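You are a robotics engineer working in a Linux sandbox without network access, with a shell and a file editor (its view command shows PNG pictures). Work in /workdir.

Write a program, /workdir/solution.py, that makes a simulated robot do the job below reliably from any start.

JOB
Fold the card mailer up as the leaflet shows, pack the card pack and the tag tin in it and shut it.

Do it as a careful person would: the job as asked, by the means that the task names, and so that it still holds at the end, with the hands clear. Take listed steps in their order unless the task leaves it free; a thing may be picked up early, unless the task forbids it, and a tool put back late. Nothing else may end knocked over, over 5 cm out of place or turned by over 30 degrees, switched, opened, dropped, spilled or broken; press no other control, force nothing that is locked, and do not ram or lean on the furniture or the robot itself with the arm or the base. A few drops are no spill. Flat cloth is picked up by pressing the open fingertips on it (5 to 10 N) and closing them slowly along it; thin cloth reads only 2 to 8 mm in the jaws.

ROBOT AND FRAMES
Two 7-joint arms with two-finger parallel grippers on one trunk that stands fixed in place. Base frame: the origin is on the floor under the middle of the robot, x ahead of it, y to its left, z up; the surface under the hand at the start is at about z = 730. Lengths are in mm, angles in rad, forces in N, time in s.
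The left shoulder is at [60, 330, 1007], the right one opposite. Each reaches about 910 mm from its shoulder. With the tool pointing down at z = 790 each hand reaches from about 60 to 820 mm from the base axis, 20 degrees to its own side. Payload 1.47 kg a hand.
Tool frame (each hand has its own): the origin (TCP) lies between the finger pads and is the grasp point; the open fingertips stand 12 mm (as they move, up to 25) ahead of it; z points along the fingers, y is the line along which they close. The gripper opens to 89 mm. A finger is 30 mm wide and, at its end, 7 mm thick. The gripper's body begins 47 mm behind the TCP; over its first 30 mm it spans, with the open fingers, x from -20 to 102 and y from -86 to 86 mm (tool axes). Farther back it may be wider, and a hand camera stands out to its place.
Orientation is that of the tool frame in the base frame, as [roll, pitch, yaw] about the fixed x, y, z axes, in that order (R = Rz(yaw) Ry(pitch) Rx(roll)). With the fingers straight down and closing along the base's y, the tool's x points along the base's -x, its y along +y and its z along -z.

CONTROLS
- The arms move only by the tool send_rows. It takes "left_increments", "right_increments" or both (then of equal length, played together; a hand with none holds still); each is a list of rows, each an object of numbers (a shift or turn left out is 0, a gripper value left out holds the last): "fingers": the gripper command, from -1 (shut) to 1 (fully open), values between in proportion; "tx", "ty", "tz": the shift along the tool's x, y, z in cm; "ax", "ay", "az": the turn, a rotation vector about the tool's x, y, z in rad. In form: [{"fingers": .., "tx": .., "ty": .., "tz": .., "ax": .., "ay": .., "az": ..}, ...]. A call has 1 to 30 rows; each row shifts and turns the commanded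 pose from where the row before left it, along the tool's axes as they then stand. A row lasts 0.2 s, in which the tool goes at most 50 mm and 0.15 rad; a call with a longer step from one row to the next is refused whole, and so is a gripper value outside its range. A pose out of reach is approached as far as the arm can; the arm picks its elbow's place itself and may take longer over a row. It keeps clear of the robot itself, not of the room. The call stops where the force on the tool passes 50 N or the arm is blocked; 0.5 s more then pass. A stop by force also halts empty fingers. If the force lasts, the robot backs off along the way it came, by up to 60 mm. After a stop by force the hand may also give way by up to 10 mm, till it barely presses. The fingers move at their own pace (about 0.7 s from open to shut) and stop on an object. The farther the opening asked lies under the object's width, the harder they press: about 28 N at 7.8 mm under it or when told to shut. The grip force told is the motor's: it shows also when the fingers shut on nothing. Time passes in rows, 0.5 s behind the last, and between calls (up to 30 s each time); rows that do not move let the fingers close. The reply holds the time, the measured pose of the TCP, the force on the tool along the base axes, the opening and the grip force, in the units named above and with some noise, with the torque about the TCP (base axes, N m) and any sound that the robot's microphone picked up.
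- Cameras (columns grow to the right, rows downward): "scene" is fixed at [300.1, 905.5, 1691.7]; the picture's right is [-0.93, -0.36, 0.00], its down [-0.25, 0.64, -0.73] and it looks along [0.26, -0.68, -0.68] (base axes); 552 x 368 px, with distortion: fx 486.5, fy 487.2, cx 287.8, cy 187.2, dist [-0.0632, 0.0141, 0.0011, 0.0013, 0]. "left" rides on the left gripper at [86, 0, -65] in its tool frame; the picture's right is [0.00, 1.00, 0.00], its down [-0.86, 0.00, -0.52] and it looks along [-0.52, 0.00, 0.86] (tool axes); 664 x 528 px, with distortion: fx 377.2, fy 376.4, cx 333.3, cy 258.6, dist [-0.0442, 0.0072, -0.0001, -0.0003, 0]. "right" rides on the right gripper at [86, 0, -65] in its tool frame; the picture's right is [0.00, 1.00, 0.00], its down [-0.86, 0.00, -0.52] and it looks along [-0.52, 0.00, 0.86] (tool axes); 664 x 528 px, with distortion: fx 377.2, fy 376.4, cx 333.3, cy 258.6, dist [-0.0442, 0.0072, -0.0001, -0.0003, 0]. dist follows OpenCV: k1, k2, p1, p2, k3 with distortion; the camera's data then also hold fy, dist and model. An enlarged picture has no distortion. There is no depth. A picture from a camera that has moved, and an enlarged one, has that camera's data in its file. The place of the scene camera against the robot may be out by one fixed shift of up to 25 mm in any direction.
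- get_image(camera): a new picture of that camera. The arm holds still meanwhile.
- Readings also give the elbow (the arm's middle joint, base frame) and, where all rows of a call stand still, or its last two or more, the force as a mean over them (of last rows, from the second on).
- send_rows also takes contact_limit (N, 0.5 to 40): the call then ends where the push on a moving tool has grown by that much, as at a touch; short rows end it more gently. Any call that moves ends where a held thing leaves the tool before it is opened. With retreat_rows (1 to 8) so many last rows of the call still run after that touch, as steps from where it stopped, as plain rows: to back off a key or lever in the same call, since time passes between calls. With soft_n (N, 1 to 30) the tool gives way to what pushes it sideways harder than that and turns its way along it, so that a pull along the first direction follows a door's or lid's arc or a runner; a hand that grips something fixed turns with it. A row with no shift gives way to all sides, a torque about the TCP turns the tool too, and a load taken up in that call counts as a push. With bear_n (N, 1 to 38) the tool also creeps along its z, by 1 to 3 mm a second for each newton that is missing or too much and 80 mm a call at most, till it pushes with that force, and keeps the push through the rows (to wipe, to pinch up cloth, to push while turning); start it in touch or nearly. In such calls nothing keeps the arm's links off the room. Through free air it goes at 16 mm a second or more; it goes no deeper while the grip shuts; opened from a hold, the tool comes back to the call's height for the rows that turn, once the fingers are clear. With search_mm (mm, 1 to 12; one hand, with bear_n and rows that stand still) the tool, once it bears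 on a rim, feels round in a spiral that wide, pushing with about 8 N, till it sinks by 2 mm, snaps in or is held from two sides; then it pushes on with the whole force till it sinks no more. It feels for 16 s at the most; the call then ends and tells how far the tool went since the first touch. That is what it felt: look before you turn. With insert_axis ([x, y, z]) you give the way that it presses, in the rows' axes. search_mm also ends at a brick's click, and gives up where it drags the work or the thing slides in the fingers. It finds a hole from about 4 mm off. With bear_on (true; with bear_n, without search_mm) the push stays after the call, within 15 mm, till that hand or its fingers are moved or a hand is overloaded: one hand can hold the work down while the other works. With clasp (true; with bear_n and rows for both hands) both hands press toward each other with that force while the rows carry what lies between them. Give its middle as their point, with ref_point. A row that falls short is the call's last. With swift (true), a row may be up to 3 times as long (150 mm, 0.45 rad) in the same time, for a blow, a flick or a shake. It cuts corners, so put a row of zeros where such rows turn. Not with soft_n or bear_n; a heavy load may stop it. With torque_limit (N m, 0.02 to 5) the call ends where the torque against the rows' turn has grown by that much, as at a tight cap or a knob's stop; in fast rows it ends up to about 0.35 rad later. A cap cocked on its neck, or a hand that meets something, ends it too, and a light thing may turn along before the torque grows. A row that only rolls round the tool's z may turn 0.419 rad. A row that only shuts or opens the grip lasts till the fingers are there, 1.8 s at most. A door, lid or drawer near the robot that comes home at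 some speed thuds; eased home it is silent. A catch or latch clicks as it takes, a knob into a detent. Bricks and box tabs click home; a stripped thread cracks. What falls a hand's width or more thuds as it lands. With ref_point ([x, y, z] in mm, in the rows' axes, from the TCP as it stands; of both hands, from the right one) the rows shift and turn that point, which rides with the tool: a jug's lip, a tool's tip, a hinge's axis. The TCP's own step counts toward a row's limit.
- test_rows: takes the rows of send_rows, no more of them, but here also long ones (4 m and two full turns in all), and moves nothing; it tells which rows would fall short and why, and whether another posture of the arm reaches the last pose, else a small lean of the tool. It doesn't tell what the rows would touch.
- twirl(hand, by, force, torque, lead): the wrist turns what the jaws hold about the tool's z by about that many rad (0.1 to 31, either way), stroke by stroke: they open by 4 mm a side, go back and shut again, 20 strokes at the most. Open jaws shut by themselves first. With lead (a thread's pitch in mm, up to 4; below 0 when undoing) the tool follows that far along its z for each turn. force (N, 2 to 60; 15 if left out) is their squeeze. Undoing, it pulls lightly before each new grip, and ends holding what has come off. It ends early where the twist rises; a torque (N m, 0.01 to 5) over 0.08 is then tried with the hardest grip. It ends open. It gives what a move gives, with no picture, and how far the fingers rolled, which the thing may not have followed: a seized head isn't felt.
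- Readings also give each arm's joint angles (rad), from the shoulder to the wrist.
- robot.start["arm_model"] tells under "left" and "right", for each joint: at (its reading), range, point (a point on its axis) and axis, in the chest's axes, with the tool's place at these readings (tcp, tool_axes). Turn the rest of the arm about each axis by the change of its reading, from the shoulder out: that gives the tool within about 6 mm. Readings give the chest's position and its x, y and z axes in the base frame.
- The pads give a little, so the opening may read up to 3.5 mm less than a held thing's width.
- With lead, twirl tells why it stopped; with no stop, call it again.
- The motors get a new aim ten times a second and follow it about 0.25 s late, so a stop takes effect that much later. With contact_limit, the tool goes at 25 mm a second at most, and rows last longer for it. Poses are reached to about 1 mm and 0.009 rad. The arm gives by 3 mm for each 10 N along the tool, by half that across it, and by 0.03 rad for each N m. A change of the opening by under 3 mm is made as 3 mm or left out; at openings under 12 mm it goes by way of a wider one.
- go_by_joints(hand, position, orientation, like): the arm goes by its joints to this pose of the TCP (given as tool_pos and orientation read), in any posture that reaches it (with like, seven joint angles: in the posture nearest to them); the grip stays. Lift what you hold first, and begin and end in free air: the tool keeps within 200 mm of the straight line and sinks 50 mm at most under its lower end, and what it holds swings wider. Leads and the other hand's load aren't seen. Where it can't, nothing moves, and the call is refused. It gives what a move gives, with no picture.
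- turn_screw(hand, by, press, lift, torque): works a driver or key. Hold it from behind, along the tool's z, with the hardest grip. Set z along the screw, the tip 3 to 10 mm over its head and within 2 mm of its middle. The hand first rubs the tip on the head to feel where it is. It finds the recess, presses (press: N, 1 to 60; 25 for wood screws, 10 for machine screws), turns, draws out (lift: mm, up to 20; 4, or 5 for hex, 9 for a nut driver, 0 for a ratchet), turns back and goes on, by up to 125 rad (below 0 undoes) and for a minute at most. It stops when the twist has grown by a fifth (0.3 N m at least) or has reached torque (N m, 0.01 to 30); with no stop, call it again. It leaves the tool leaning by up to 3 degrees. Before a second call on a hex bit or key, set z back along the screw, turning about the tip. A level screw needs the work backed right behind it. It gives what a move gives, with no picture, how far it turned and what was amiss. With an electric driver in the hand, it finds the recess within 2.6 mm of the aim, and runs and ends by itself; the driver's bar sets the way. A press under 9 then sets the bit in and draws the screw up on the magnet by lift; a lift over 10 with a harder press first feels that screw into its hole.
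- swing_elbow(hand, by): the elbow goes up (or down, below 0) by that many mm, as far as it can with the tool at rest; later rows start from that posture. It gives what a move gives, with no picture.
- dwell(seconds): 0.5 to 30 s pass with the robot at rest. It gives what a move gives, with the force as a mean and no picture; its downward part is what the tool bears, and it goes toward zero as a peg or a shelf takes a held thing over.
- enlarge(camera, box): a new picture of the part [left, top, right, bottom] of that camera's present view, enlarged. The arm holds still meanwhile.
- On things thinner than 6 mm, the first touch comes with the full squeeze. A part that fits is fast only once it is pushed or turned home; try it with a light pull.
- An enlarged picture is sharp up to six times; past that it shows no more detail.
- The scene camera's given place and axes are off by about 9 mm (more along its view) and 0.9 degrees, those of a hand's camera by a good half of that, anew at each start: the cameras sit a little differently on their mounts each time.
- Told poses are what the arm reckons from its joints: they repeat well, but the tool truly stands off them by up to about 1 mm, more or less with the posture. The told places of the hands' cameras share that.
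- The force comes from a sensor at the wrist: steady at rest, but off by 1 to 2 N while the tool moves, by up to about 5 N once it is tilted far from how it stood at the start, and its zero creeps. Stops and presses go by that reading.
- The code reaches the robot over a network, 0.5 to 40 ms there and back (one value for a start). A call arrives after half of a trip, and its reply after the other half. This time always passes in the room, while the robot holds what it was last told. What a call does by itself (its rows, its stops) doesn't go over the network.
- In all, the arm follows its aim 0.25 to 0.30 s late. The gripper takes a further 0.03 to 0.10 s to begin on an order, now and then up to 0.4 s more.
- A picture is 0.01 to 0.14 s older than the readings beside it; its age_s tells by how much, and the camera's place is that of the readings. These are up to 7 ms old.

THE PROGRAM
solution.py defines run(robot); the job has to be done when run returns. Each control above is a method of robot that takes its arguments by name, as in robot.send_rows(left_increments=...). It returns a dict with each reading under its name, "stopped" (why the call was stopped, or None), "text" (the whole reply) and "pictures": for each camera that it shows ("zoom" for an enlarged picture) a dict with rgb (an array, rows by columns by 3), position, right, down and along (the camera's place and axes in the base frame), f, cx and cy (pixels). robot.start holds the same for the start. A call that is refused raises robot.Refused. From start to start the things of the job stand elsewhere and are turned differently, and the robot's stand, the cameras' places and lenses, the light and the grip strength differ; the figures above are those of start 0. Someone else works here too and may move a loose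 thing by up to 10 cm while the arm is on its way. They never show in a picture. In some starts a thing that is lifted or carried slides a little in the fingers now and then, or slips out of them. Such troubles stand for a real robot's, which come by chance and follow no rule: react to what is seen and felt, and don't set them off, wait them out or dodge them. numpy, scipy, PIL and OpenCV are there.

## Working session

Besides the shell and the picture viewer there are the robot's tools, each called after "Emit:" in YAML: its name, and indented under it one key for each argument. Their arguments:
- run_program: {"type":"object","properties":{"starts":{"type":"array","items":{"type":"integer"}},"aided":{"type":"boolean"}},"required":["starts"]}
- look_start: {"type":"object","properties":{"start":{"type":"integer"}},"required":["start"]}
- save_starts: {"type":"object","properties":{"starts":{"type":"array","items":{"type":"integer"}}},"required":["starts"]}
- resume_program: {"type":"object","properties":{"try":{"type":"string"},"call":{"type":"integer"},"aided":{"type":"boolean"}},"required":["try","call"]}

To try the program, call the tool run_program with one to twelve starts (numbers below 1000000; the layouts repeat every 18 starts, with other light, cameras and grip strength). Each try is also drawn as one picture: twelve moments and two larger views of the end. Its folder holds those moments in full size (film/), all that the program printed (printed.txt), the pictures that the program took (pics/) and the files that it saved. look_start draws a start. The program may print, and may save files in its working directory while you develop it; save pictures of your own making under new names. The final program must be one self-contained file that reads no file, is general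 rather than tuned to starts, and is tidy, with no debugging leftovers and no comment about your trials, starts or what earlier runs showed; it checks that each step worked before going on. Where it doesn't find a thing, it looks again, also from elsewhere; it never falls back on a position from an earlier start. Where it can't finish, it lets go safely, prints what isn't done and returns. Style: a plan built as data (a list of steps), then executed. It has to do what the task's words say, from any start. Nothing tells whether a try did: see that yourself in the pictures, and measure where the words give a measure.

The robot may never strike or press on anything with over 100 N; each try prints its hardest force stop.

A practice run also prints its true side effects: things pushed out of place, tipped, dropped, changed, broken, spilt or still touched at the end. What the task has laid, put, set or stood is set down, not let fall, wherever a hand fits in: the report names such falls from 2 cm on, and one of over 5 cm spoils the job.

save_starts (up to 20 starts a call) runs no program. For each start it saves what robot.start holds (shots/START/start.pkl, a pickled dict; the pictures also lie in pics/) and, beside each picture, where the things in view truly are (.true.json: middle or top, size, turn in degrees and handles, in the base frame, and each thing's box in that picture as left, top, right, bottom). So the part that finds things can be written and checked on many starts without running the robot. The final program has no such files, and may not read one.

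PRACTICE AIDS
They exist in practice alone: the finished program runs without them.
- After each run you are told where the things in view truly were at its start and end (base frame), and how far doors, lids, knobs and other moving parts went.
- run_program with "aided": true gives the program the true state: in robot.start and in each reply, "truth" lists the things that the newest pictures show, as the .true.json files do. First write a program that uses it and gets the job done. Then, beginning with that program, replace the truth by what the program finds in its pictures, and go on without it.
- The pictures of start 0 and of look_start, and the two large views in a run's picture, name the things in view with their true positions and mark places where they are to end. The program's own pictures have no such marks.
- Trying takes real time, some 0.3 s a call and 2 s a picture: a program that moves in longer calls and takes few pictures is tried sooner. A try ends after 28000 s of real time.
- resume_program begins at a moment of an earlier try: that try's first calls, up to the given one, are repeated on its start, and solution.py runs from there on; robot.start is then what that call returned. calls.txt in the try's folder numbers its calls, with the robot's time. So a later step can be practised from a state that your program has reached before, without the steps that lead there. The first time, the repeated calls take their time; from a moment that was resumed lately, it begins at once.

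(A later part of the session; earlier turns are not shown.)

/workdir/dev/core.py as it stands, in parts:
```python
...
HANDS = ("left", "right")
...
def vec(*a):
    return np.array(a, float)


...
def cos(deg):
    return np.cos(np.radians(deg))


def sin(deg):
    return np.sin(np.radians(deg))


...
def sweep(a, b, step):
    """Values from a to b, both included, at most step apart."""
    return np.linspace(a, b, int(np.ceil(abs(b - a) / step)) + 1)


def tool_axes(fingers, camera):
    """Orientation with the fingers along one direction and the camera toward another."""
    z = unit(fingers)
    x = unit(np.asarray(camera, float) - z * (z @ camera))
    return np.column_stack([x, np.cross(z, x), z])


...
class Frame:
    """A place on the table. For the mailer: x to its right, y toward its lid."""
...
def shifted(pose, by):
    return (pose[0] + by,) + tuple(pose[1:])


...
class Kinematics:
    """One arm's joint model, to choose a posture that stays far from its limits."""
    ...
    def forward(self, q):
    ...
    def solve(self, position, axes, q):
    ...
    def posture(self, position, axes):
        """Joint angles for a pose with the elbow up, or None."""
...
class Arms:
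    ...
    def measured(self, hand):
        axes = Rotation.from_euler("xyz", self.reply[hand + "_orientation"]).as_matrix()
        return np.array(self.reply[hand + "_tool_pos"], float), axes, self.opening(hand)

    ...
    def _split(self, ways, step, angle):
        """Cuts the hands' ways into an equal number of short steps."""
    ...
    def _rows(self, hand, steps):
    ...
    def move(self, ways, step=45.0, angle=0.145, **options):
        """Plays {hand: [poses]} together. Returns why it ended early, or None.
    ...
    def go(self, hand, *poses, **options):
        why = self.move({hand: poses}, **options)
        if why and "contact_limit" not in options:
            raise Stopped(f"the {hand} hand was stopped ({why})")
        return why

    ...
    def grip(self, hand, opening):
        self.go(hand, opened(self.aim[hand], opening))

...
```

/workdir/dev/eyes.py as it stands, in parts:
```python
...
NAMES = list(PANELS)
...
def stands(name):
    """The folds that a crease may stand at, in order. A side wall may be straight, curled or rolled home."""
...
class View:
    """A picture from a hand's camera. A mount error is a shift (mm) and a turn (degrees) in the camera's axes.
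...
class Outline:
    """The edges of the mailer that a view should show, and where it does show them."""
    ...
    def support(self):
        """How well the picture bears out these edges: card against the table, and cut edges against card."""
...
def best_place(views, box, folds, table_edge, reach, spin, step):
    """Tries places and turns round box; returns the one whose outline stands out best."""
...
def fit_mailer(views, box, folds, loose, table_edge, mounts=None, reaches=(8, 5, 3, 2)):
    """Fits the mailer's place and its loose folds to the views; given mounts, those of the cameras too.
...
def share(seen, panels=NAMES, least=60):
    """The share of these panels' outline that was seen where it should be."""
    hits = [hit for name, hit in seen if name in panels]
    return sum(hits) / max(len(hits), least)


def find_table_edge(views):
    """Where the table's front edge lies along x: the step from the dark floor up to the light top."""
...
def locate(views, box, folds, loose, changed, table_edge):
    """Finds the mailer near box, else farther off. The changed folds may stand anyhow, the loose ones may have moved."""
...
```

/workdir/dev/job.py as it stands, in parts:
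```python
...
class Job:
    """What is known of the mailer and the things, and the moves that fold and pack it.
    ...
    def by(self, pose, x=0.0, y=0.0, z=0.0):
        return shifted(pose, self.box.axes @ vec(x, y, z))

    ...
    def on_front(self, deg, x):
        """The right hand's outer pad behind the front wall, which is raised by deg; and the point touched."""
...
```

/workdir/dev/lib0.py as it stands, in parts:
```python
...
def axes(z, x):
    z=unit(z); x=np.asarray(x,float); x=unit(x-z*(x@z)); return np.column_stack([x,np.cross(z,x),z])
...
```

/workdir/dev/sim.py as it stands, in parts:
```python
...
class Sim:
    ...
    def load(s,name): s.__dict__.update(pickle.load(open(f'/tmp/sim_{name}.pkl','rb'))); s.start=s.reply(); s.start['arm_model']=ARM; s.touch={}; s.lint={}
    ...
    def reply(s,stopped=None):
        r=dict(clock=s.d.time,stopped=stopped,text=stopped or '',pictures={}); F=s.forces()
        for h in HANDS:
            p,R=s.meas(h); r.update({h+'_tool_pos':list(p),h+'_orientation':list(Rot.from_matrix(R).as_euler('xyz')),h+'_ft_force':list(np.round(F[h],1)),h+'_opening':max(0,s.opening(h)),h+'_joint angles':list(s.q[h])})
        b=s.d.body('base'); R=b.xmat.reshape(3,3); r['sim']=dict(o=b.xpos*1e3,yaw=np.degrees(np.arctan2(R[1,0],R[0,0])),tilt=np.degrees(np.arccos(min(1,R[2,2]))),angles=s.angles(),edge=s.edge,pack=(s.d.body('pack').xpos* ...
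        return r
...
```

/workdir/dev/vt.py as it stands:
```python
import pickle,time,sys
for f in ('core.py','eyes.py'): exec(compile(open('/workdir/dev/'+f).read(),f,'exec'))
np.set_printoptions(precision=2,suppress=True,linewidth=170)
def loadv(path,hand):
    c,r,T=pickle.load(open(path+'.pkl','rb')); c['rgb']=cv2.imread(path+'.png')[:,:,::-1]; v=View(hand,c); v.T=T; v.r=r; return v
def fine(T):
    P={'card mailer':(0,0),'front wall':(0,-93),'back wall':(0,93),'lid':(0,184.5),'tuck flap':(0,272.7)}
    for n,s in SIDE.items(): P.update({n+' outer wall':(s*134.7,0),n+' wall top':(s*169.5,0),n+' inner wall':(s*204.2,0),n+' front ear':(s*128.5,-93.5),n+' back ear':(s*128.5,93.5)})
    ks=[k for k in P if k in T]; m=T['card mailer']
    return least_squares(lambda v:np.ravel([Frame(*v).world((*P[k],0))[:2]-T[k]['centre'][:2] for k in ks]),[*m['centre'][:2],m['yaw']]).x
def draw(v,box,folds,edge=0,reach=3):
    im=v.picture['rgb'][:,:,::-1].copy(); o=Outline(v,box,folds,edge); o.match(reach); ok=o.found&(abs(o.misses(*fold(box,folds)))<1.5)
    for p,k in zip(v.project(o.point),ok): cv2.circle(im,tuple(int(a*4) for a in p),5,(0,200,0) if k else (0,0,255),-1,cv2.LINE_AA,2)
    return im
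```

View /tmp/a.png

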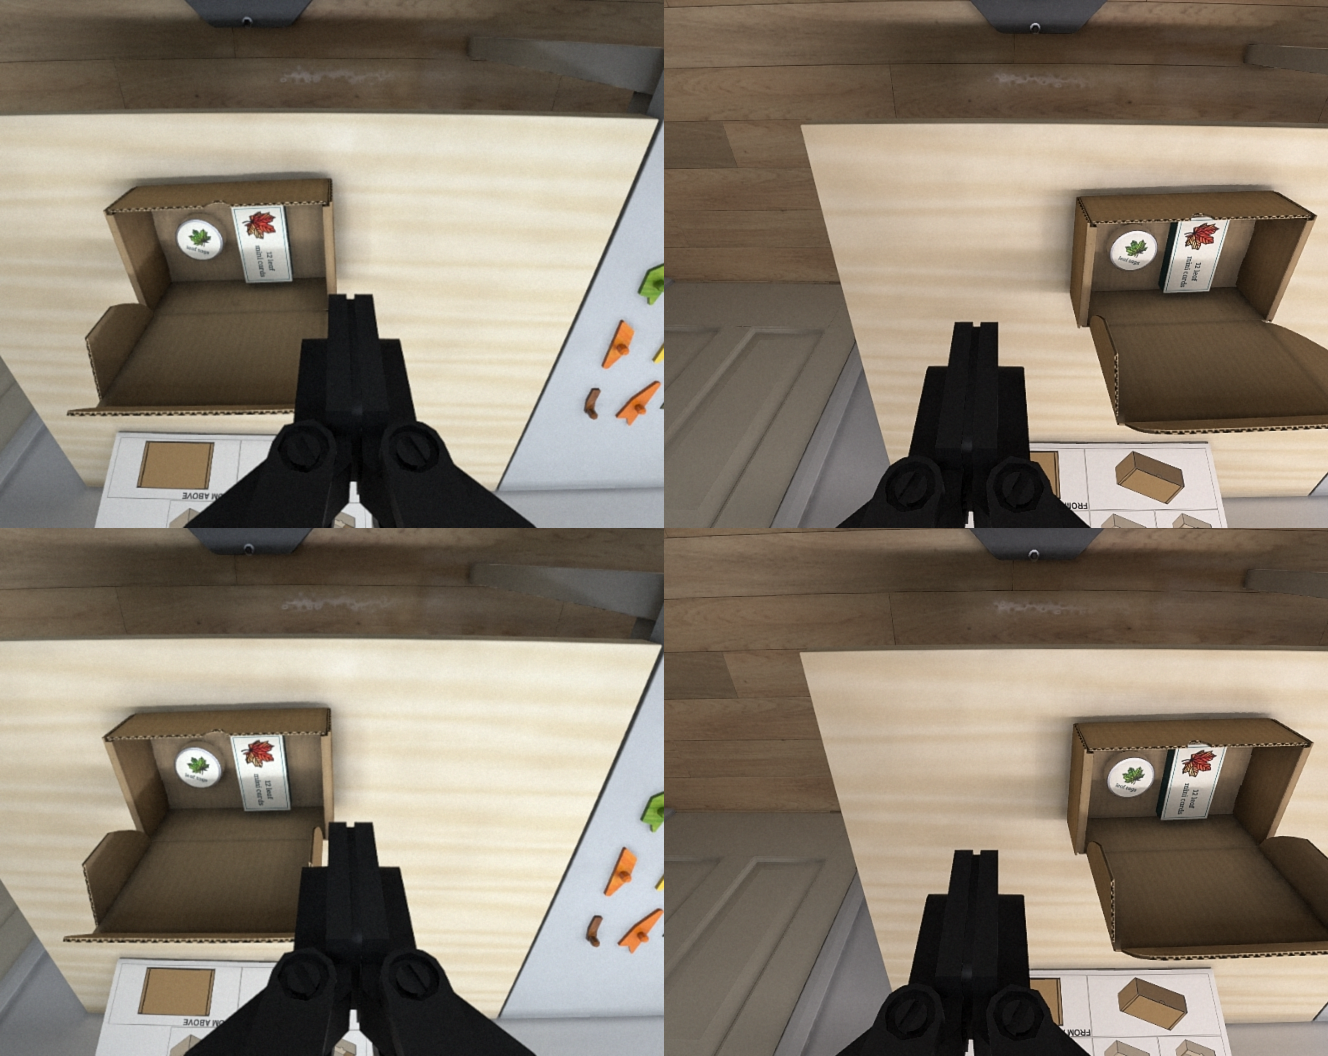

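```bash
cd /workdir; cat > /tmp/w.py <<'E'
from vt import *
import glob,json,os
d='/workdir/runs/043_start115/pics/'
def V(n,h,m=np.zeros(6)):
    c=json.load(open(f'{d}{n:03d}_{h}.json')); c={k:(np.array(v) if isinstance(v,list) else v) for k,v in c.items()}
    c['rgb']=cv2.imread(f'{d}{n:03d}_{h}.png')[:,:,::-1]; return View(h,c,m)
fs=sorted(f for f in os.listdir(d) if f.endswith('.png') and not f.startswith('000'))[:4]; print(fs)
vs=[V(int(f[:3]),f[4:-4]) for f in fs]
mounts={h:np.zeros(6) for h in HANDS}
box=best_place(vs[:2],Frame(500,30,0),{},-np.inf,220,180,16); box=best_place(vs,box,{},-np.inf,24,10,6)
box,_,seen=fit_mailer(vs,box,{},[],find_table_edge(vs),mounts,(22,14,8,5,3,2)); edge=find_table_edge(vs); print(box.origin,box.yaw,edge,mounts)
folds=dict.fromkeys(NAMES[1:],0.0)
for s in HANDS: folds.update(stands(s+' outer')[-1])
folds.update({'tuck':50,'right wing':95,'left wing':-10})
vs=[V(483,'left',mounts['left']),V(484,'right',mounts['right'])]
b,f,seen=locate(vs,Frame(425,105,-90),folds,["lid","tuck","left wing","right wing"],['left wing'],edge)
print(b.origin,b.yaw,{k:round(f[k]) for k in ('lid','tuck','left wing','right wing')},share(seen))
for a in range(-32,117,8): print(a,[round(Outline(v,b,{**f,'left wing':a},edge).support(),2) for v in vs])
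cv2.imwrite('/tmp/a.png',np.hstack([draw(v,b,{**f,'left wing':99},edge) for v in vs]))
E
dev/r /tmp/w.py
```

```text
['004_left.png', '005_right.png', '012_left.png', '013_right.png']
[445.42 110.34 730.  ] -118.11502780313384 299.66835524401927 {'left': array([-5.46,  5.36,  5.95, -0.53,  0.22, -0.81]), 'right': array([ 6.82, -1.82,  4.65, -0.24, -0.32, -0.32])}
[434.49  98.69 730.  ] -87.87175151358196 {'lid': 1, 'tuck': 49, 'left wing': 40, 'right wing': 88} 0.8834355828220859
-32 [np.float32(6.9), np.float32(8.39)]
-24 [np.float32(6.9), np.float32(8.39)]
-16 [np.float32(6.9), np.float32(8.39)]
-8 [np.float32(6.9), np.float32(8.39)]
0 [np.float32(6.9), np.float32(8.39)]
8 [np.float32(6.9), np.float32(8.39)]
16 [np.float32(6.9), np.float32(8.39)]
24 [np.float32(6.9), np.float32(8.39)]
32 [np.float32(6.9), np.float32(8.39)]
40 [np.float32(6.9), np.float32(8.39)]
48 [np.float32(6.9), np.float32(8.34)]
56 [np.float32(6.9), np.float32(8.26)]
64 [np.float32(6.9), np.float32(8.26)]
72 [np.float32(6.9), np.float32(8.26)]
80 [np.float32(6.9), np.float32(8.26)]
88 [np.float32(6.9), np.float32(8.39)]
96 [np.float32(6.9), np.float32(8.39)]
104 [np.float32(6.9), np.float32(8.39)]
112 [np.float32(6.9), np.float32(8.39)]
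```

```bash
cd /workdir/runs/043_start121; ls . film pics | head -120 | tr '\n' ' '; echo; tail -n +60 calls.txt | head -70 | tr '\n' ';'; cat /workdir/dev/a5.py; python3 -c "
import pickle;s=pickle.load(open('/workdir/shots/0/start.pkl','rb'));m=s['arm_model']['right']
for k,v in m.items(): print(k,v)"
```

```text
.: calls.txt film film.png pics printed.txt solution.py  film: 00_0s.png 01_20s.png 02_40s.png 03_54s.png 04_72s.png 05_96s.png 06_116s.png 07_138s.png 08_167s.png 09_186s.png 10_224s.png 11_255s.png  pics: 000_left.json 000_left.png 000_right.json 000_right.png 000_scene.json 000_scene.png 003_left.json 003_left.png 004_right.json 004_right.png 011_left.json 011_left.png 012_right.json 012_right.png 021_left.json 021_left.png 022_right.json 022_right.png 031_left.json 031_left.png 032_right.json 032_right.png 041_left.json 041_left.png 042_right.json 042_right.png 075_left.json 075_left.png 076_right.json 076_right.png 103_left.json 103_left.png 104_right.json 104_right.png 130_left.json 130_left.png 131_right.json 131_right.png 156_left.json 156_left.png 157_right.json 157_right.png 181_left.json 181_left.png 182_right.json 182_right.png 
60 102.9 s get_image;61 103.0 s get_image;62 109.3 s go_by_joints;63 110.5 s send_rows;64 111.6 s send_rows;65 112.6 s send_rows;66 113.4 s send_rows;67 114.2 s send_rows;68 114.9 s send_rows;69 115.7 s send_rows;70 116.5 s send_rows;71 117.8 s send_rows;72 122.0 s go_by_joints;73 123.3 s go_by_joints;74 124.4 s send_rows;75 128.1 s send_rows;76 131.1 s send_rows;77 132.7 s send_rows;78 133.6 s send_rows;79 136.2 s go_by_joints;80 138.0 s send_rows;81 139.4 s send_rows;82 142.0 s go_by_joints;83 142.1 s get_image;84 142.1 s get_image;85 147.1 s go_by_joints;86 148.3 s send_rows;87 149.4 s send_rows;88 150.4 s send_rows;89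 151.2 s send_rows;90 152.0 s send_rows;91 152.7 s send_rows;92 153.5 s send_rows;93 154.3 s send_rows;94 155.7 s send_rows;95 159.8 s go_by_joints;96 161.1 s go_by_joints;97 162.4 s send_rows;98 166.5 s send_rows;99 169.5 s send_rows;100 171.2 s send_rows;101 172.2 s send_rows;102 174.7 s go_by_joints;103 176.5 s send_rows;104 177.9 s send_rows;105 180.5 s go_by_joints;106 180.6 s get_image;107 180.6 s get_image;108 185.8 s go_by_joints;109 187.0 s send_rows;110 188.2 s send_rows;111 189.1 s send_rows;112 189.9 s send_rows;113 190.7 s send_rows;114 191.4 s send_rows;115 192.2 s send_rows;116 193.0 s send_rows;117 194.2 s send_rows;118 198.3 s go_by_joints;119 199.6 s go_by_joints;120 200.8 s send_rows;121 204.4 s send_rows;122 207.4 s send_rows;123 209.0 s send_rows;124 209.9 s send_rows;125 212.4 s go_by_joints;126 214.2 s send_rows;127 215.6 s send_rows;128 218.2 s go_by_joints;129 218.3 s get_image;import lk,vt,time
from lk import *
from lk import _TN
ab=lambda n:''.join(w[0] for w in _TN[n].split())
for run in sys.argv[1:]:
    f=dict.fromkeys(NAMES[1:],0.0); print(run)
    for L in looks(run):
        if not L['changed'] and L['true']['back']<5: continue
        vs=views(L); t=time.time()
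        for h in HANDS:
            if L['folds'][h+' outer']>80: f.update(stands(h+' outer')[-1])
        locked=max(f['left outer'],f['right outer'])>80
        loose=[n for n in NAMES if n.split()[-1] in (('lid','tuck','wing') if locked else ('front','back','wing','ear'))]
        b,f,seen=locate(vs,Frame(*L['box']),f,loose,L['changed'],L['edge'])
        m=L['T']['card mailer']; d=b.local(m['centre'])
        names=list(L['changed'])+[n for n in loose if n not in L['changed'] and abs(f[n]-L['true'][n])>(2 if n=='back' else 6)]
        print(' ',L['n'],f"{d[0]:.0f},{d[1]:.0f},{wrap(m['yaw']-b.yaw):.0f} s{share(seen):.2f}",*[f"{ab(n)}={f[n]:.0f}/{L['true'][n]:.0f}" for n in names],f'{time.time()-t:.0f}s')
at [1.45229, -0.35622, -0.86778, 2.03785, -0.27576, 1.34687, -2.46249]
range [[-3.05433, 3.05433], [-2.02458, 2.05949], [-3.05433, 3.05433], [-0.05236, 3.15905], [-3.05433, 3.05433], [-1.65806, 3.10669], [-3.05433, 3.05433]]
point [[60.0, -330.0, 0.0], [60.0, -330.0, 0.0], [47.9, -431.5, 274.6], [91.4, -404.6, 286.4], [377.5, -200.9, 283.6], [377.5, -200.9, 283.6], [436.7, -153.1, 186.7]]
axis [[0.0, 0.0, 1.0], [-0.993, 0.1183, 0.0], [-0.0413, -0.3464, 0.9372], [-0.5574, 0.7864, 0.2661], [0.759, 0.6126, -0.2206], [-0.628, 0.7782, 0.0005], [0.0008, 0.0013, -1.0]]
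slides [False, False, False, False, False, False, False]
tcp [436.8, -152.9, 36.9]
tool_axes [[-1.0, 0.0001, -0.0008], [0.0001, 1.0, 0.0013], [0.0008, 0.0013, -1.0]]
```

```bash
cd /workdir; cp solution.py dev/old/v043_solution.py; mkdir -p dev/old/v043; cp dev/core.py dev/eyes.py dev/job.py dev/old/v043/; cat dev/core.py dev/eyes.py dev/job.py > solution.py; cat >> solution.py <<'E'
def run(robot):
    J=Job(robot); A=J.arms; J.box=Frame(343,75,-90)
    p=A.measured('right'); s=J.on_front(-7,35)[0]; print(p[0],s[0], robot.start['right_joint angles'], robot.start['right_elbow'])
    for x in (35,60,80):
      for name,way in (('sweep',[J.on_front(a,x)[0] for a in [-7,*sweep(-7, 14, 3), *sweep(18, 75, 5), *sweep(75, 50, 10)]]),):
        A.aim['right']=p
        rows=A._rows('right',A._split({'right':way},45,0.145)['right'][:30])
        print(x,len(rows),robot.test_rows(right_increments=rows)['text'][:700])
    A.aim['right']=p
    for a in [*sweep(-7, 14, 3), *sweep(18, 75, 5)]:
        g=J.on_front(a,35)[0]; w=A.move({'right':[g]}); print(round(a),w,np.round(A.measured('right')[0]-g[0]),np.round(g[0]),A.reply['right_joint angles'],A.reply['right_elbow'], A.reply['text'][:200] if w else '')
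E
```

```text
(no output)
```

Emit:
resume_program:
  try: "043_start121"
  call: 74

```text
start 121: the program ran to its end; ended at 145 s after 24 calls; force stops 0; side effects: mailer is still touched; mailer front is still touched; picture: runs/044_start121/film.png
truly, at the start (base frame, mm): card mailer middle [449.0, 48.0, 731.0], turned -62.0 degrees; card pack middle [517.0, 356.0, 739.0], turned -13.0 degrees; card mailer inside top [453.0, 50.0, 733.0], turned -62.0 degrees; tag tin middle [513.0, -232.0, 739.0], turned -79.0 degrees; card mailer right front ear middle [429.0, -107.0, 731.0], turned to -0.0 degrees (shut 90.0, open 0.0); card mailer right wall top middle [530.0, -101.0, 731.0], turned to 0.0 degrees (shut 90.0, open 0.0); card mailer right outer wall middle [513.0, -71.0, 731.0], turned to 0.0 degrees (shut 90.0, open 0.0); card mailer right inner wall middle [546.0, -132.0, 731.0], turned to 0.0 degrees (shut 90.0, open 0.0); card mailer left inner wall middle [353.0, 229.0, 731.0], turned to 0.0 degrees (shut 90.0, open 0.0); card mailer left wall top middle [369.0, 198.0, 731.0], turned to 0.0 degrees (shut 90.0, open 0.0); card mailer front wall middle [368.0, 5.0, 731.0], turned to 0.0 degrees (shut 90.0, open 0.0); card mailer left outer wall middle [386.0, 168.0, 731.0], turned to 0.0 degrees (shut 90.0, open 0.0); card mailer left back ear middle [470.0, 204.0, 731.0], turned to 0.0 degrees (shut 90.0, open 0.0); card mailer right back ear middle [590.0, -21.0, 731.0], turned to 0.0 degrees (shut 90.0, open 0.0); card mailer left front ear middle [309.0, 118.0, 731.0], turned to -0.0 degrees (shut 90.0, open 0.0); card mailer left lid wing middle [559.0, 238.0, 731.0], turned to 0.0 degrees (shut 90.0, open 0.0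)
truly, at the end (base frame, mm): card mailer middle [334.0, 75.0, 731.0], turned -89.0 degrees; card pack middle [517.0, 356.0, 739.0], turned -13.0 degrees; card mailer inside top [338.0, 76.0, 733.0], turned -89.0 degrees; tag tin middle [513.0, -232.0, 739.0], turned -79.0 degrees; card mailer front wall middle [268.0, 74.0, 762.0], turned to 81.3 degrees (shut 90.0, open 0.0); card mailer back wall middle [414.0, 77.0, 758.0], turned to 55.3 degrees (shut 90.0, open 0.0); card mailer right front ear middle [271.0, -53.0, 761.0], turned to 0.1 degrees (shut 90.0, open 0.0); card mailer left outer wall middle [331.0, 210.0, 732.0], turned to 0.1 degrees (shut 90.0, open 0.0); card mailer left back ear middle [410.0, 205.0, 756.0], turned to 0.0 degrees (shut 90.0, open 0.0); card mailer lid middle [466.0, 78.0, 832.0], turned to -0.7 degrees (shut 90.0, open 0.0); card mailer left front ear middle [266.0, 201.0, 761.0], turned to 1.2 degrees (shut 90.0, open 0.0); card mailer right outer wall middle [337.0, -60.0, 732.0], turned to 0.1 degrees (shut 90.0, open 0.0); card mailer right back ear middle [416.0, -50.0, 756.0], turned to 0.0 degrees (shut 90.0, open 0.0); card mailer left wall top middle [330.0, 245.0, 732.0], turned to 0.4 degrees (shut 90.0, open 0.0); card mailer right wall top middle [338.0, -94.0, 732.0], turned to 0.7 degrees (shut 90.0, open 0.0); card mailer left lid wing middle [464.0, 194.0, 833.0], turned to 0.0 degrees (shut 90.0, open 0.0)
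truly, parts that move: card mailer right front ear turns from 90 (shut) to 0 (open) degrees: -0 at the start, -0 to 0.1 on the way, 0.1 at the end; card mailer right wall top turns from 90 (shut) to 0 (open) degrees: 0 at the start, 0 to 0.7 on the way, 0.7 at the end; card mailer right outer wall turns from 90 (shut) to 0 (open) degrees: 0 at the start, 0 to 0.1 on the way, 0.1 at the end; card mailer right inner wall turns from 90 (shut) to 0 (open) degrees: 0 at the start, 0 to 0 on the way, -0 at the end; card mailer left inner wall turns from 90 (shut) to 0 (open) degrees: 0 at the start, 0 to 0 on the way, -0 at the end; card mailer left wall top turns from 90 (shut) to 0 (open) degrees: 0 at the start, 0 to 0.4 on the way, 0.4 at the end; card mailer front wall turns from 90 (shut) to 0 (open) degrees: 0 at the start, -3.9 to 81.3 on the way, 81.3 at the end; card mailer left outer wall turns from 90 (shut) to 0 (open) degrees: 0 at the start, -0.1 to 0.3 on the way, 0.1 at the end
_force: 20.7
l
-4 out of reach [-17.  -3.   4.] [241.  40. 746.] [1.087, 0.274, 0.26, 2.491, -1.311, 0.681, 0.923] [108.0, -209.9, 1274.9] clock: 126.1
left_tool_pos: [348.0, 85.2, 756.5]
left_orientation: [3.053, -0.009, -1.548]
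left_ft_force: [-2.7, 1.7, 31.6]
left_torque: [0.27, 0.11, 0.01]
left_opening: 0.0
left_gripper_force: 20.7
l
-1 None [-4.  0. -1.] [241.  40. 750.] [1.068, 0.295, 0.246, 2.466, -1.319, 0.672, 0.902] [113.0, -207.0, 1273.0] 
2 None [-4.  0. -0.] [240.  40. 753.] [1.075, 0.284, 0.25, 2.471, -1.318, 0.686, 0.915] [110.9, -209.0, 1274.0] 
5 None [-3.  0. -1.] [237.  40. 756.] [1.089, 0.281, 0.257, 2.473, -1.319, 0.712, 0.925] [108.9, -209.1, 1273.9] 
8 None [-3.  0. -1.] [235.  40. 759.] [1.1, 0.274, 0.26, 2.477, -1.325, 0.731, 0.941] [106.0, -210.1, 1275.0] 
11 None [-3.  0. -1.] [233.  40. 761.] [1.114, 0.272, 0.269, 2.475, -1.312, 0.763, 0.949] [104.0, -209.0, 1275.1] 
14 None [-3.  0. -1.] [232.  40. 764.] [1.122, 0.269, 0.272, 2.478, -1.323, 0.777, 0.962] [102.0, -210.1, 1276.0] 
18 None [-2.  0. -1.] [230.  40. 767.] [1.136, 0.265, 0.278, 2.478, -1.323, 0.806, 0.979] [100.1, -210.0, 1276.0] 
23 None [-2.  0. -1.] [229.  40. 770.] [1.145, 0.26, 0.284, 2.478, -1.318, 0.827, 0.983] [98.1, -211.1, 1277.1] 
28 None [-2.  0. -1.] [230.  40. 774.] [1.145, 0.25, 0.284, 2.482, -1.314, 0.834, 0.977] [97.1, -214.2, 1279.0] 
32 None [-1.  0. -0.] [232.  40. 779.] [1.143, 0.236, 0.284, 2.485, -1.312, 0.84, 0.967] [95.0, -217.0, 1280.0] 
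37 None [-1.  0. -0.] [235.  40. 783.] [1.136, 0.222, 0.283, 2.487, -1.306, 0.836, 0.951] [94.0, -221.1, 1282.1] 
42 None [-1.  0. -1.] [238.  40. 787.] [1.134, 0.213, 0.283, 2.489, -1.307, 0.841, 0.946] [94.2, -223.0, 1283.1] 
46 None [-1.  0. -1.] [239.  40. 794.] [1.133, 0.192, 0.286, 2.494, -1.293, 0.845, 0.923] [91.2, -227.9, 1285.2] 
51 None [-2.  0. -1.] [242.  40. 797.] [1.127, 0.185, 0.283, 2.494, -1.292, 0.841, 0.915] [90.9, -229.9, 1285.8] 
56 None [-1.  0. -1.] [245.  40. 800.] [1.115, 0.173, 0.279, 2.494, -1.274, 0.826, 0.89] [90.9, -234.3, 1287.1] 
61 None [-2.  0. -1.] [249.  40. 802.] [1.105, 0.164, 0.274, 2.492, -1.262, 0.812, 0.859] [90.9, -236.1, 1288.0] 
66 None [-2.  1.  0.] [253.  40. 804.] [1.089, 0.15, 0.267, 2.496, -1.257, 0.789, 0.834] [90.9, -241.0, 1288.9] 
70 None [-2.  1.  0.] [257.  40. 806.] [1.079, 0.141, 0.26, 2.496, -1.248, 0.773, 0.805] [91.0, -242.9, 1289.9] 
75 None [-1.  1.  0.] [261.  40. 808.] [1.065, 0.133, 0.253, 2.494, -1.234, 0.754, 0.778] [91.8, -246.0, 1291.0]
```

```bash
cd /workdir; head -c 2600 runs/044_start121/printed.txt
```

```text
[219.3  37.  752.5] [241.86843628  40.         743.04852229] [1.093, 0.265, 0.267, 2.498, -1.304, 0.682, 0.92] [105.1, -212.0, 1276.9]
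35 26 right hand would fall short: row 1 (row 1: the arm would meet the robot's body; short by 22.0 mm and 0.017 rad; another posture of the arm reaches the last pose)
60 26 right hand would fall short: row 1 (row 1: the arm would meet the robot's body; short by 29.0 mm and 0.017 rad; another posture of the arm reaches the last pose)
80 27 right hand would fall short: row 1, 2 (row 1: the arm would meet the robot's body; short by 17.0 mm and 0.017 rad; another posture of the arm reaches the last pose)
-7 out of reach [-20.  -3.   8.] [242.  40. 743.] [1.089, 0.269, 0.262, 2.494, -1.312, 0.679, 0.92] [107.1, -210.9, 1275.9] clock: 125.3
left_tool_pos: [348.0, 85.2, 756.5]
left_orientation: [3.053, -0.009, -1.548]
left_ft_force: [-3.0, 1.8, 31.9]
left_torque: [0.28, 0.06, 0.02]
left_opening: 0.0
left_gripper_force: 20.7
l
-4 out of reach [-17.  -3.   4.] [241.  40. 746.] [1.087, 0.274, 0.26, 2.491, -1.311, 0.681, 0.923] [108.0, -209.9, 1274.9] clock: 126.1
left_tool_pos: [348.0, 85.2, 756.5]
left_orientation: [3.053, -0.009, -1.548]
left_ft_force: [-2.7, 1.7, 31.6]
left_torque: [0.27, 0.11, 0.01]
left_opening: 0.0
left_gripper_force: 20.7
l
-1 None [-4.  0. -1.] [241.  40. 750.] [1.068, 0.295, 0.246, 2.466, -1.319, 0.672, 0.902] [113.0, -207.0, 1273.0] 
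2 None [-4.  0. -0.] [240.  40. 753.] [1.075, 0.284, 0.25, 2.471, -1.318, 0.686, 0.915] [110.9, -209.0, 1274.0] 
5 None [-3.  0. -1.] [237.  40. 756.] [1.089, 0.281, 0.257, 2.473, -1.319, 0.712, 0.925] [108.9, -209.1, 1273.9] 
8 None [-3.  0. -1.] [235.  40. 759.] [1.1, 0.274, 0.26, 2.477, -1.325, 0.731, 0.941] [106.0, -210.1, 1275.0] 
11 None [-3.  0. -1.] [233.  40. 761.] [1.114, 0.272, 0.269, 2.475, -1.312, 0.763, 0.949] [104.0, -209.0, 1275.1] 
14 None [-3.  0. -1.] [232.  40. 764.] [1.122, 0.269, 0.272, 2.478, -1.323, 0.777, 0.962] [102.0, -210.1, 1276.0] 
18 None [-2.  0. -1.] [230.  40. 767.] [1.136, 0.265, 0.278, 2.478, -1.323, 0.806, 0.979] [100.1, -210.0, 1276.0] 
23 None [-2.  0. -1.] [229.  40. 770.] [1.145, 0.26, 0.284, 2.478, -1.318, 0.827, 0.983] [98.1, -211.1, 1277.1] 
28 None [-2.  0. -1.] [230.  40. 774.] [1.145, 0.25, 0.284, 2.482, -1.314, 0.834, 0.977] [97.1, -214.2, 1279.0] 
32 None [-1.  0. -0.] [232.  40. 779.] [1.143, 0.236, 0.284, 2.485, -1.312, 0.84, 0.967] [95.0, -217.0, 1280.0] 
37 None [-1.  0. -0.] [235.  40. 783.] [1.136, 0.222, 0.283, 2.487, -1.306, 0.836, 0.951] [94.0, -221.1, 1282.1] 
42 None [-1.  0. -1.] [238.  40. 787.] [1.134, 0.213, 0.2
```

```bash
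cd /workdir; cat > /tmp/k.py <<'E'
from vt import *
exec(open('/workdir/dev/job.py').read())
s=pickle.load(open('/workdir/shots/0/start.pkl','rb'))
K=Kinematics(s['arm_model']['right'],np.array(s['chest position']))
for q in ([1.093, 0.265, 0.267, 2.498, -1.304, 0.682, 0.92],[1.068, 0.295, 0.246, 2.466, -1.319, 0.672, 0.902],[1.145, 0.26, 0.284, 2.478, -1.318, 0.827, 0.983],[1.065, 0.133, 0.253, 2.494, -1.234, 0.754, 0.778]):
    p,r,pts,ax=K.forward(np.array(q)); print(p.round(),r[:,2].round(2),'elbow',pts[3].round(),'wrist',pts[4].round(),pts[6].round())
class R: start=s
J=Job(R); J.box=Frame(343,75,-90)
pose=J.by(J.on_front(-7,35)[0],0,0,0)
print(K.posture(*pose[:2]))
q=K.posture(*pose[:2])
for sgn in (1,-1):
  qq=q.copy()
  for i in range(8):
    qq=qq.copy(); qq[2]+=sgn*0.35; qq=K.solve(*pose[:2],qq)
    p,r,pts,ax=K.forward(qq); print(qq,'elbow',pts[3].round(),'wrist',pts[4].round())
E
dev/r /tmp/k.py
```

```text
[220.  37. 752.] [ 0.57  0.02 -0.82] elbow [ 105. -212. 1277.] wrist [130. -11. 990.] [134.  35. 875.]
[237.  41. 749.] [ 0.57  0.   -0.82] elbow [ 113. -207. 1273.] wrist [147.  -7. 986.] [152.  40. 872.]
[227.  41. 770.] [ 0.67  0.   -0.74] elbow [  98. -211. 1277.] wrist [109.  -2. 996.] [127.  40. 881.]
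[261.  41. 809.] [ 0.64  0.   -0.77] elbow [  92. -246. 1291.] wrist [ 143.  -14. 1032.] [164.  40. 923.]
[ 1.15  0.31  0.15  2.46 -1.33  0.65  0.93]
[ 0.99  0.33  0.32  2.45 -1.36  0.7   0.94] elbow [ 124. -203. 1269.] wrist [151.  -5. 980.]
[ 0.82  0.35  0.49  2.45 -1.4   0.75  0.95] elbow [ 140. -208. 1267.] wrist [151.  -4. 981.]
[ 0.66  0.39  0.66  2.45 -1.44  0.82  0.96] elbow [ 158. -213. 1263.] wrist [151.  -3. 981.]
[ 0.51  0.44  0.81  2.45 -1.48  0.89  0.97] elbow [ 179. -219. 1256.] wrist [152.  -3. 981.]
[ 0.39  0.51  0.94  2.44 -1.53  0.98  0.98] elbow [ 202. -226. 1247.] wrist [152.  -2. 981.]
[ 0.29  0.59  1.05  2.44 -1.57  1.06  0.98] elbow [ 223. -233. 1236.] wrist [152.  -2. 981.]
[ 0.23  0.66  1.12  2.44 -1.61  1.14  0.98] elbow [ 243. -240. 1224.] wrist [152.  -2. 981.]
[ 0.18  0.73  1.17  2.45 -1.64  1.2   0.98] elbow [ 259. -245. 1212.] wrist [152.  -3. 981.]
[ 1.32  0.31 -0.02  2.46 -1.29  0.61  0.91] elbow [  95. -196. 1270.] wrist [149.  -7. 980.]
[ 1.49  0.31 -0.19  2.47 -1.25  0.56  0.89] elbow [  81. -192. 1270.] wrist [149.  -8. 979.]
[ 1.65  0.33 -0.36  2.47 -1.21  0.51  0.87] elbow [  66. -189. 1269.] wrist [148.  -9. 978.]
[ 1.82  0.35 -0.52  2.48 -1.15  0.46  0.84] elbow [  51. -185. 1267.] wrist [146. -11. 978.]
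[ 1.97  0.38 -0.67  2.49 -1.08  0.41  0.79] elbow [  33. -182. 1264.] wrist [145. -13. 976.]
[ 2.1   0.42 -0.8   2.5  -0.99  0.36  0.74] elbow [  15. -178. 1259.] wrist [142. -16. 975.]
[ 2.19  0.46 -0.88  2.51 -0.9   0.31  0.68] elbow [  -0. -176. 1254.] wrist [139. -19. 972.]
[ 2.25  0.5  -0.94  2.52 -0.82  0.28  0.62] elbow [ -12. -174. 1250.] wrist [136. -22. 971.]
```

View /workdir/runs/044_start121/film.png

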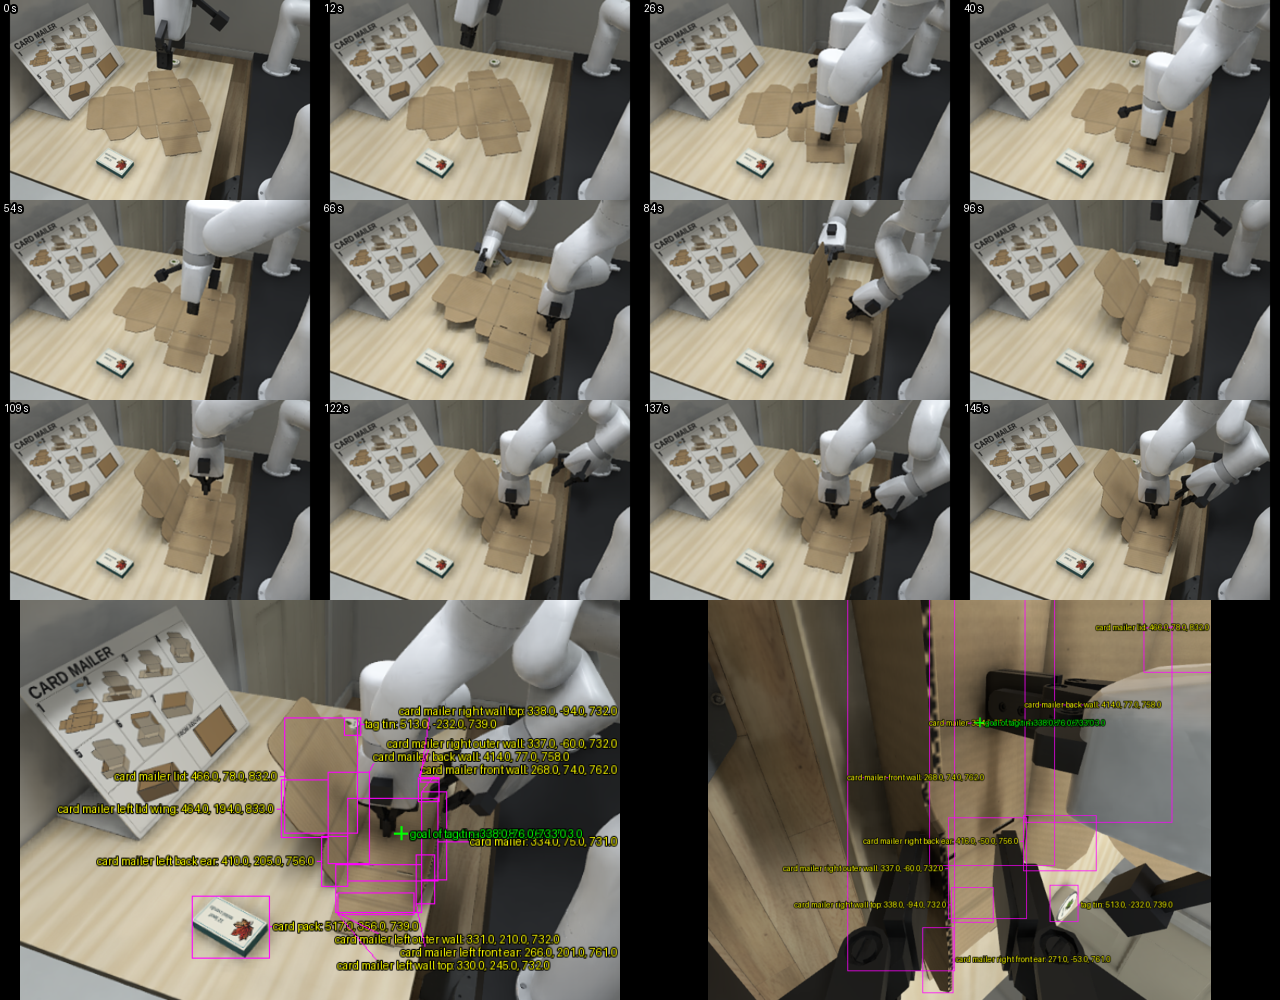

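```bash
cd /workdir; diff <(sed -n '/def on_front/,/def hold_side/p' dev/old/v041/job.py) <(sed -n '/def on_front/,/def hold_side/p' dev/job.py); cat dev/core.py dev/eyes.py dev/job.py > solution.py; cat >> solution.py <<'E'
def run(robot):
    J=Job(robot); A=J.arms; J.box=Frame(334,75,-90)
    A.go('right',shifted(A.measured('right'),vec(0,0,60)))
    A.go('left',shifted(A.measured('left'),vec(0,0,150)),shifted(A.measured('left'),vec(0,200,200)))
    for op in (60,26):
      A.grip('right',op); p=A.aim['right']
      for tilt in (15,27,35,44):
        out=[]
        for x in (190,205,220,235,250):
            ax=J.box.axes@tool_axes(Y*sin(tilt)-Z*cos(tilt),-X)
            A.aim['right']=p
            way=[(vec(x,40,830),ax,op)]+[(vec(x,40,z),ax,op) for z in range(790,705,-3)]
            t=robot.test_rows(right_increments=A._rows('right',way))['text']
            out.append(793-3*(int(t.split('row ')[1].split()[0].strip(',:'))-1) if 'fall short' in t else None)
        print(op,tilt,out)
      A.aim['right']=p
    for a in (-7,-4,0,5,10,20,30): print(a,np.round(J.on_front(a,35)[0][0]),J.on_front(a,35)[0][2])
E
```

```text
18c18
<         hold, start = self.fingertip(-10, 16, -6), self.on_front(0, 35)[0]
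---
>         hold, start = self.fingertip(-10, 16, -6), self.on_front(-7, 35)[0]
25,27c25,27
<         arms.jump("right", by(start, 50, -25, 60))
<         arms.go("right", by(start, 0, -20, 35), by(start, 0, -8, 0))
<         arms.go("right", *[self.on_front(a, 35)[0] for a in [*sweep(2, 14, 3), *sweep(18, 75, 5), *sweep(75, 50, 10)]])
---
>         arms.jump("right", by(start, 50, -25, 68))
>         arms.go("right", by(start, 0, -24, 40), by(start, 0, -12, 0), start)
>         arms.go("right", *[self.on_front(a, 35)[0] for a in [*sweep(-7, 14, 3), *sweep(18, 75, 5), *sweep(75, 50, 10)]])
```

Emit:
resume_program:
  try: "043_start121"
  call: 74

```text
start 121: the program ran to its end; ended at 131 s after 44 calls; force stops 0; side effects: none; picture: runs/045_start121/film.png
truly, at the start (base frame, mm): card mailer middle [449.0, 48.0, 731.0], turned -62.0 degrees; card pack middle [517.0, 356.0, 739.0], turned -13.0 degrees; card mailer inside top [453.0, 50.0, 733.0], turned -62.0 degrees; tag tin middle [513.0, -232.0, 739.0], turned -79.0 degrees; card mailer right front ear middle [429.0, -107.0, 731.0], turned to -0.0 degrees (shut 90.0, open 0.0); card mailer right wall top middle [530.0, -101.0, 731.0], turned to 0.0 degrees (shut 90.0, open 0.0); card mailer right outer wall middle [513.0, -71.0, 731.0], turned to 0.0 degrees (shut 90.0, open 0.0); card mailer right inner wall middle [546.0, -132.0, 731.0], turned to 0.0 degrees (shut 90.0, open 0.0); card mailer left inner wall middle [353.0, 229.0, 731.0], turned to 0.0 degrees (shut 90.0, open 0.0); card mailer left wall top middle [369.0, 198.0, 731.0], turned to 0.0 degrees (shut 90.0, open 0.0); card mailer front wall middle [368.0, 5.0, 731.0], turned to 0.0 degrees (shut 90.0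, open 0.0); card mailer left outer wall middle [386.0, 168.0, 731.0], turned to 0.0 degrees (shut 90.0, open 0.0); card mailer left back ear middle [470.0, 204.0, 731.0], turned to 0.0 degrees (shut 90.0, open 0.0); card mailer right back ear middle [590.0, -21.0, 731.0], turned to 0.0 degrees (shut 90.0, open 0.0); card mailer left front ear middle [309.0, 118.0, 731.0], turned to -0.0 degrees (shut 90.0, open 0.0); card mailer left lid wing middle [559.0, 238.0, 731.0], turned to 0.0 degrees (shut 90.0, open 0.0)
truly, at the end (base frame, mm): card mailer middle [332.0, 77.0, 731.0], turned -89.0 degrees; card pack middle [517.0, 356.0, 739.0], turned -13.0 degrees; card mailer inside top [336.0, 77.0, 733.0], turned -89.0 degrees; tag tin middle [513.0, -232.0, 739.0], turned -79.0 degrees; card mailer front wall middle [240.0, 75.0, 732.0], turned to 1.2 degrees (shut 90.0, open 0.0); card mailer right front ear middle [243.0, -53.0, 732.0], turned to 0.1 degrees (shut 90.0, open 0.0); card mailer right outer wall middle [335.0, -58.0, 732.0], turned to 0.1 degrees (shut 90.0, open 0.0); card mailer left front ear middle [238.0, 202.0, 733.0], turned to 1.2 degrees (shut 90.0, open 0.0); card mailer left lid wing middle [463.0, 195.0, 833.0], turned to 0.0 degrees (shut 90.0, open 0.0); card mailer right wall top middle [336.0, -93.0, 732.0], turned to 0.7 degrees (shut 90.0, open 0.0); card mailer back wall middle [412.0, 78.0, 757.0], turned to 55.0 degrees (shut 90.0, open 0.0); card mailer left inner wall middle [328.0, 281.0, 732.0], turned to -0.0 degrees (shut 90.0, open 0.0); card mailer left back ear middle [408.0, 206.0, 756.0], turned to 0.0 degrees (shut 90.0, open 0.0); card mailer left wall top middle [329.0, 247.0, 732.0], turned to 0.4 degrees (shut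 90.0, open 0.0); card mailer right inner wall middle [337.0, -127.0, 732.0], turned to -0.0 degrees (shut 90.0, open 0.0); card mailer right back ear middle [414.0, -49.0, 756.0], turned to 0.0 degrees (shut 90.0, open 0.0)
truly, parts that move: card mailer right front ear turns from 90 (shut) to 0 (open) degrees: -0 at the start, -0 to 0.1 on the way, 0.1 at the end; card mailer right wall top turns from 90 (shut) to 0 (open) degrees: 0 at the start, 0 to 0.7 on the way, 0.7 at the end; card mailer right outer wall turns from 90 (shut) to 0 (open) degrees: 0 at the start, 0 to 0.1 on the way, 0.1 at the end; card mailer right inner wall turns from 90 (shut) to 0 (open) degrees: 0 at the start, 0 to 0 on the way, -0 at the end; card mailer left inner wall turns from 90 (shut) to 0 (open) degrees: 0 at the start, 0 to 0 on the way, -0 at the end; card mailer left wall top turns from 90 (shut) to 0 (open) degrees: 0 at the start, 0 to 0.4 on the way, 0.4 at the end; card mailer front wall turns from 90 (shut) to 0 (open) degrees: 0 at the start, 0 to 1.2 on the way, 1.2 at the end; card mailer left outer wall turns from 90 (shut) to 0 (open) degrees: 0 at the start, 0 to 0.1 on the way, 0.1 at the end
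60 15 [769, 757, 727, 718, 709]
60 27 [772, 754, 739, 736, 730]
60 35 [775, 757, 748, 745, 742]
60 44 [775, 760, 757, 757, 757]
26 15 [745, 724, 721, 715, None]
26 27 [748, 736, 733, 733, None]
26 35 [748, 742, 742, 742, None]
26 44 [754, 754, 754, 754, 724]
-7 [233.  40. 743.] 60.0
-4 [232.  40. 746.] 60.0
0 [232.  40. 751.] 60.0
5 [228.  40. 756.] 53.2
10 [225.  40. 761.] 46.4
20 [220.  40. 769.] 32.8
30 [222.  40. 777.] 26.0
```

```bash
cd /workdir; grep -n "tilt = np.interp" runs/041_start6/solution.py runs/042_start5/solution.py; for r in 041_start{0,1,2,4,5,6,8,10}; do echo $r $(grep LOOK runs/$r/log.txt | grep -B1 -m1 " bw=" | cut -c1-60 | tr '\n' '|'); done; grep -n "lift_front" runs/042_start5/log.txt | cut -c1-140 | head -30
```

```text
runs/041_start6/solution.py:876:        tilt = np.interp(deg, (0, 20, 50, 75, 110, 160), (35, 42, 44, 40, 22, 15))
runs/042_start5/solution.py:876:        tilt = np.interp(deg, (0, 20, 50, 75, 110, 160), (35, 42, 44, 40, 22, 15))
041_start0 LOOK 34 481,21,-89 d=0,1,0 s1.00 |LOOK 61 480,23,-89 s1.00 bw=55/55|
041_start1 LOOK 34 483,20,-90 d=-1,1,0 s1.00 |LOOK 61 482,23,-90 s0.98 bw=54/55|
041_start2 LOOK 34 386,64,-88 d=0,-1,1 s1.00 |LOOK 61 386,67,-87 d=1,-2,0 s0.98 bw=56/56|
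041_start4 LOOK 26 382,28,-90 d=-1,1,0 s1.00 |LOOK 53 380,32,-90 d=1,2,0 s0.93 bw=55/56|
041_start5 LOOK 18 483,31,-93 d=0,-1,0 s0.97 |LOOK 45 480,33,-93 s0.98 bw=56/55|
041_start6 LOOK 34 334,78,-91 d=1,0,-1 s1.00 |LOOK 60 333,80,-91 d=0,-1,0 s0.91 bw=56/56|
041_start8 LOOK 34 381,29,-90 d=-1,-1,0 s0.98 |LOOK 61 379,32,-90 s0.93 bw=55/55|
041_start10 LOOK 82 378,30,-92 d=0,1,0 s1.00 |LOOK 109 377,32,-92 d=0,1,0 s0.93 bw=55/56|
```

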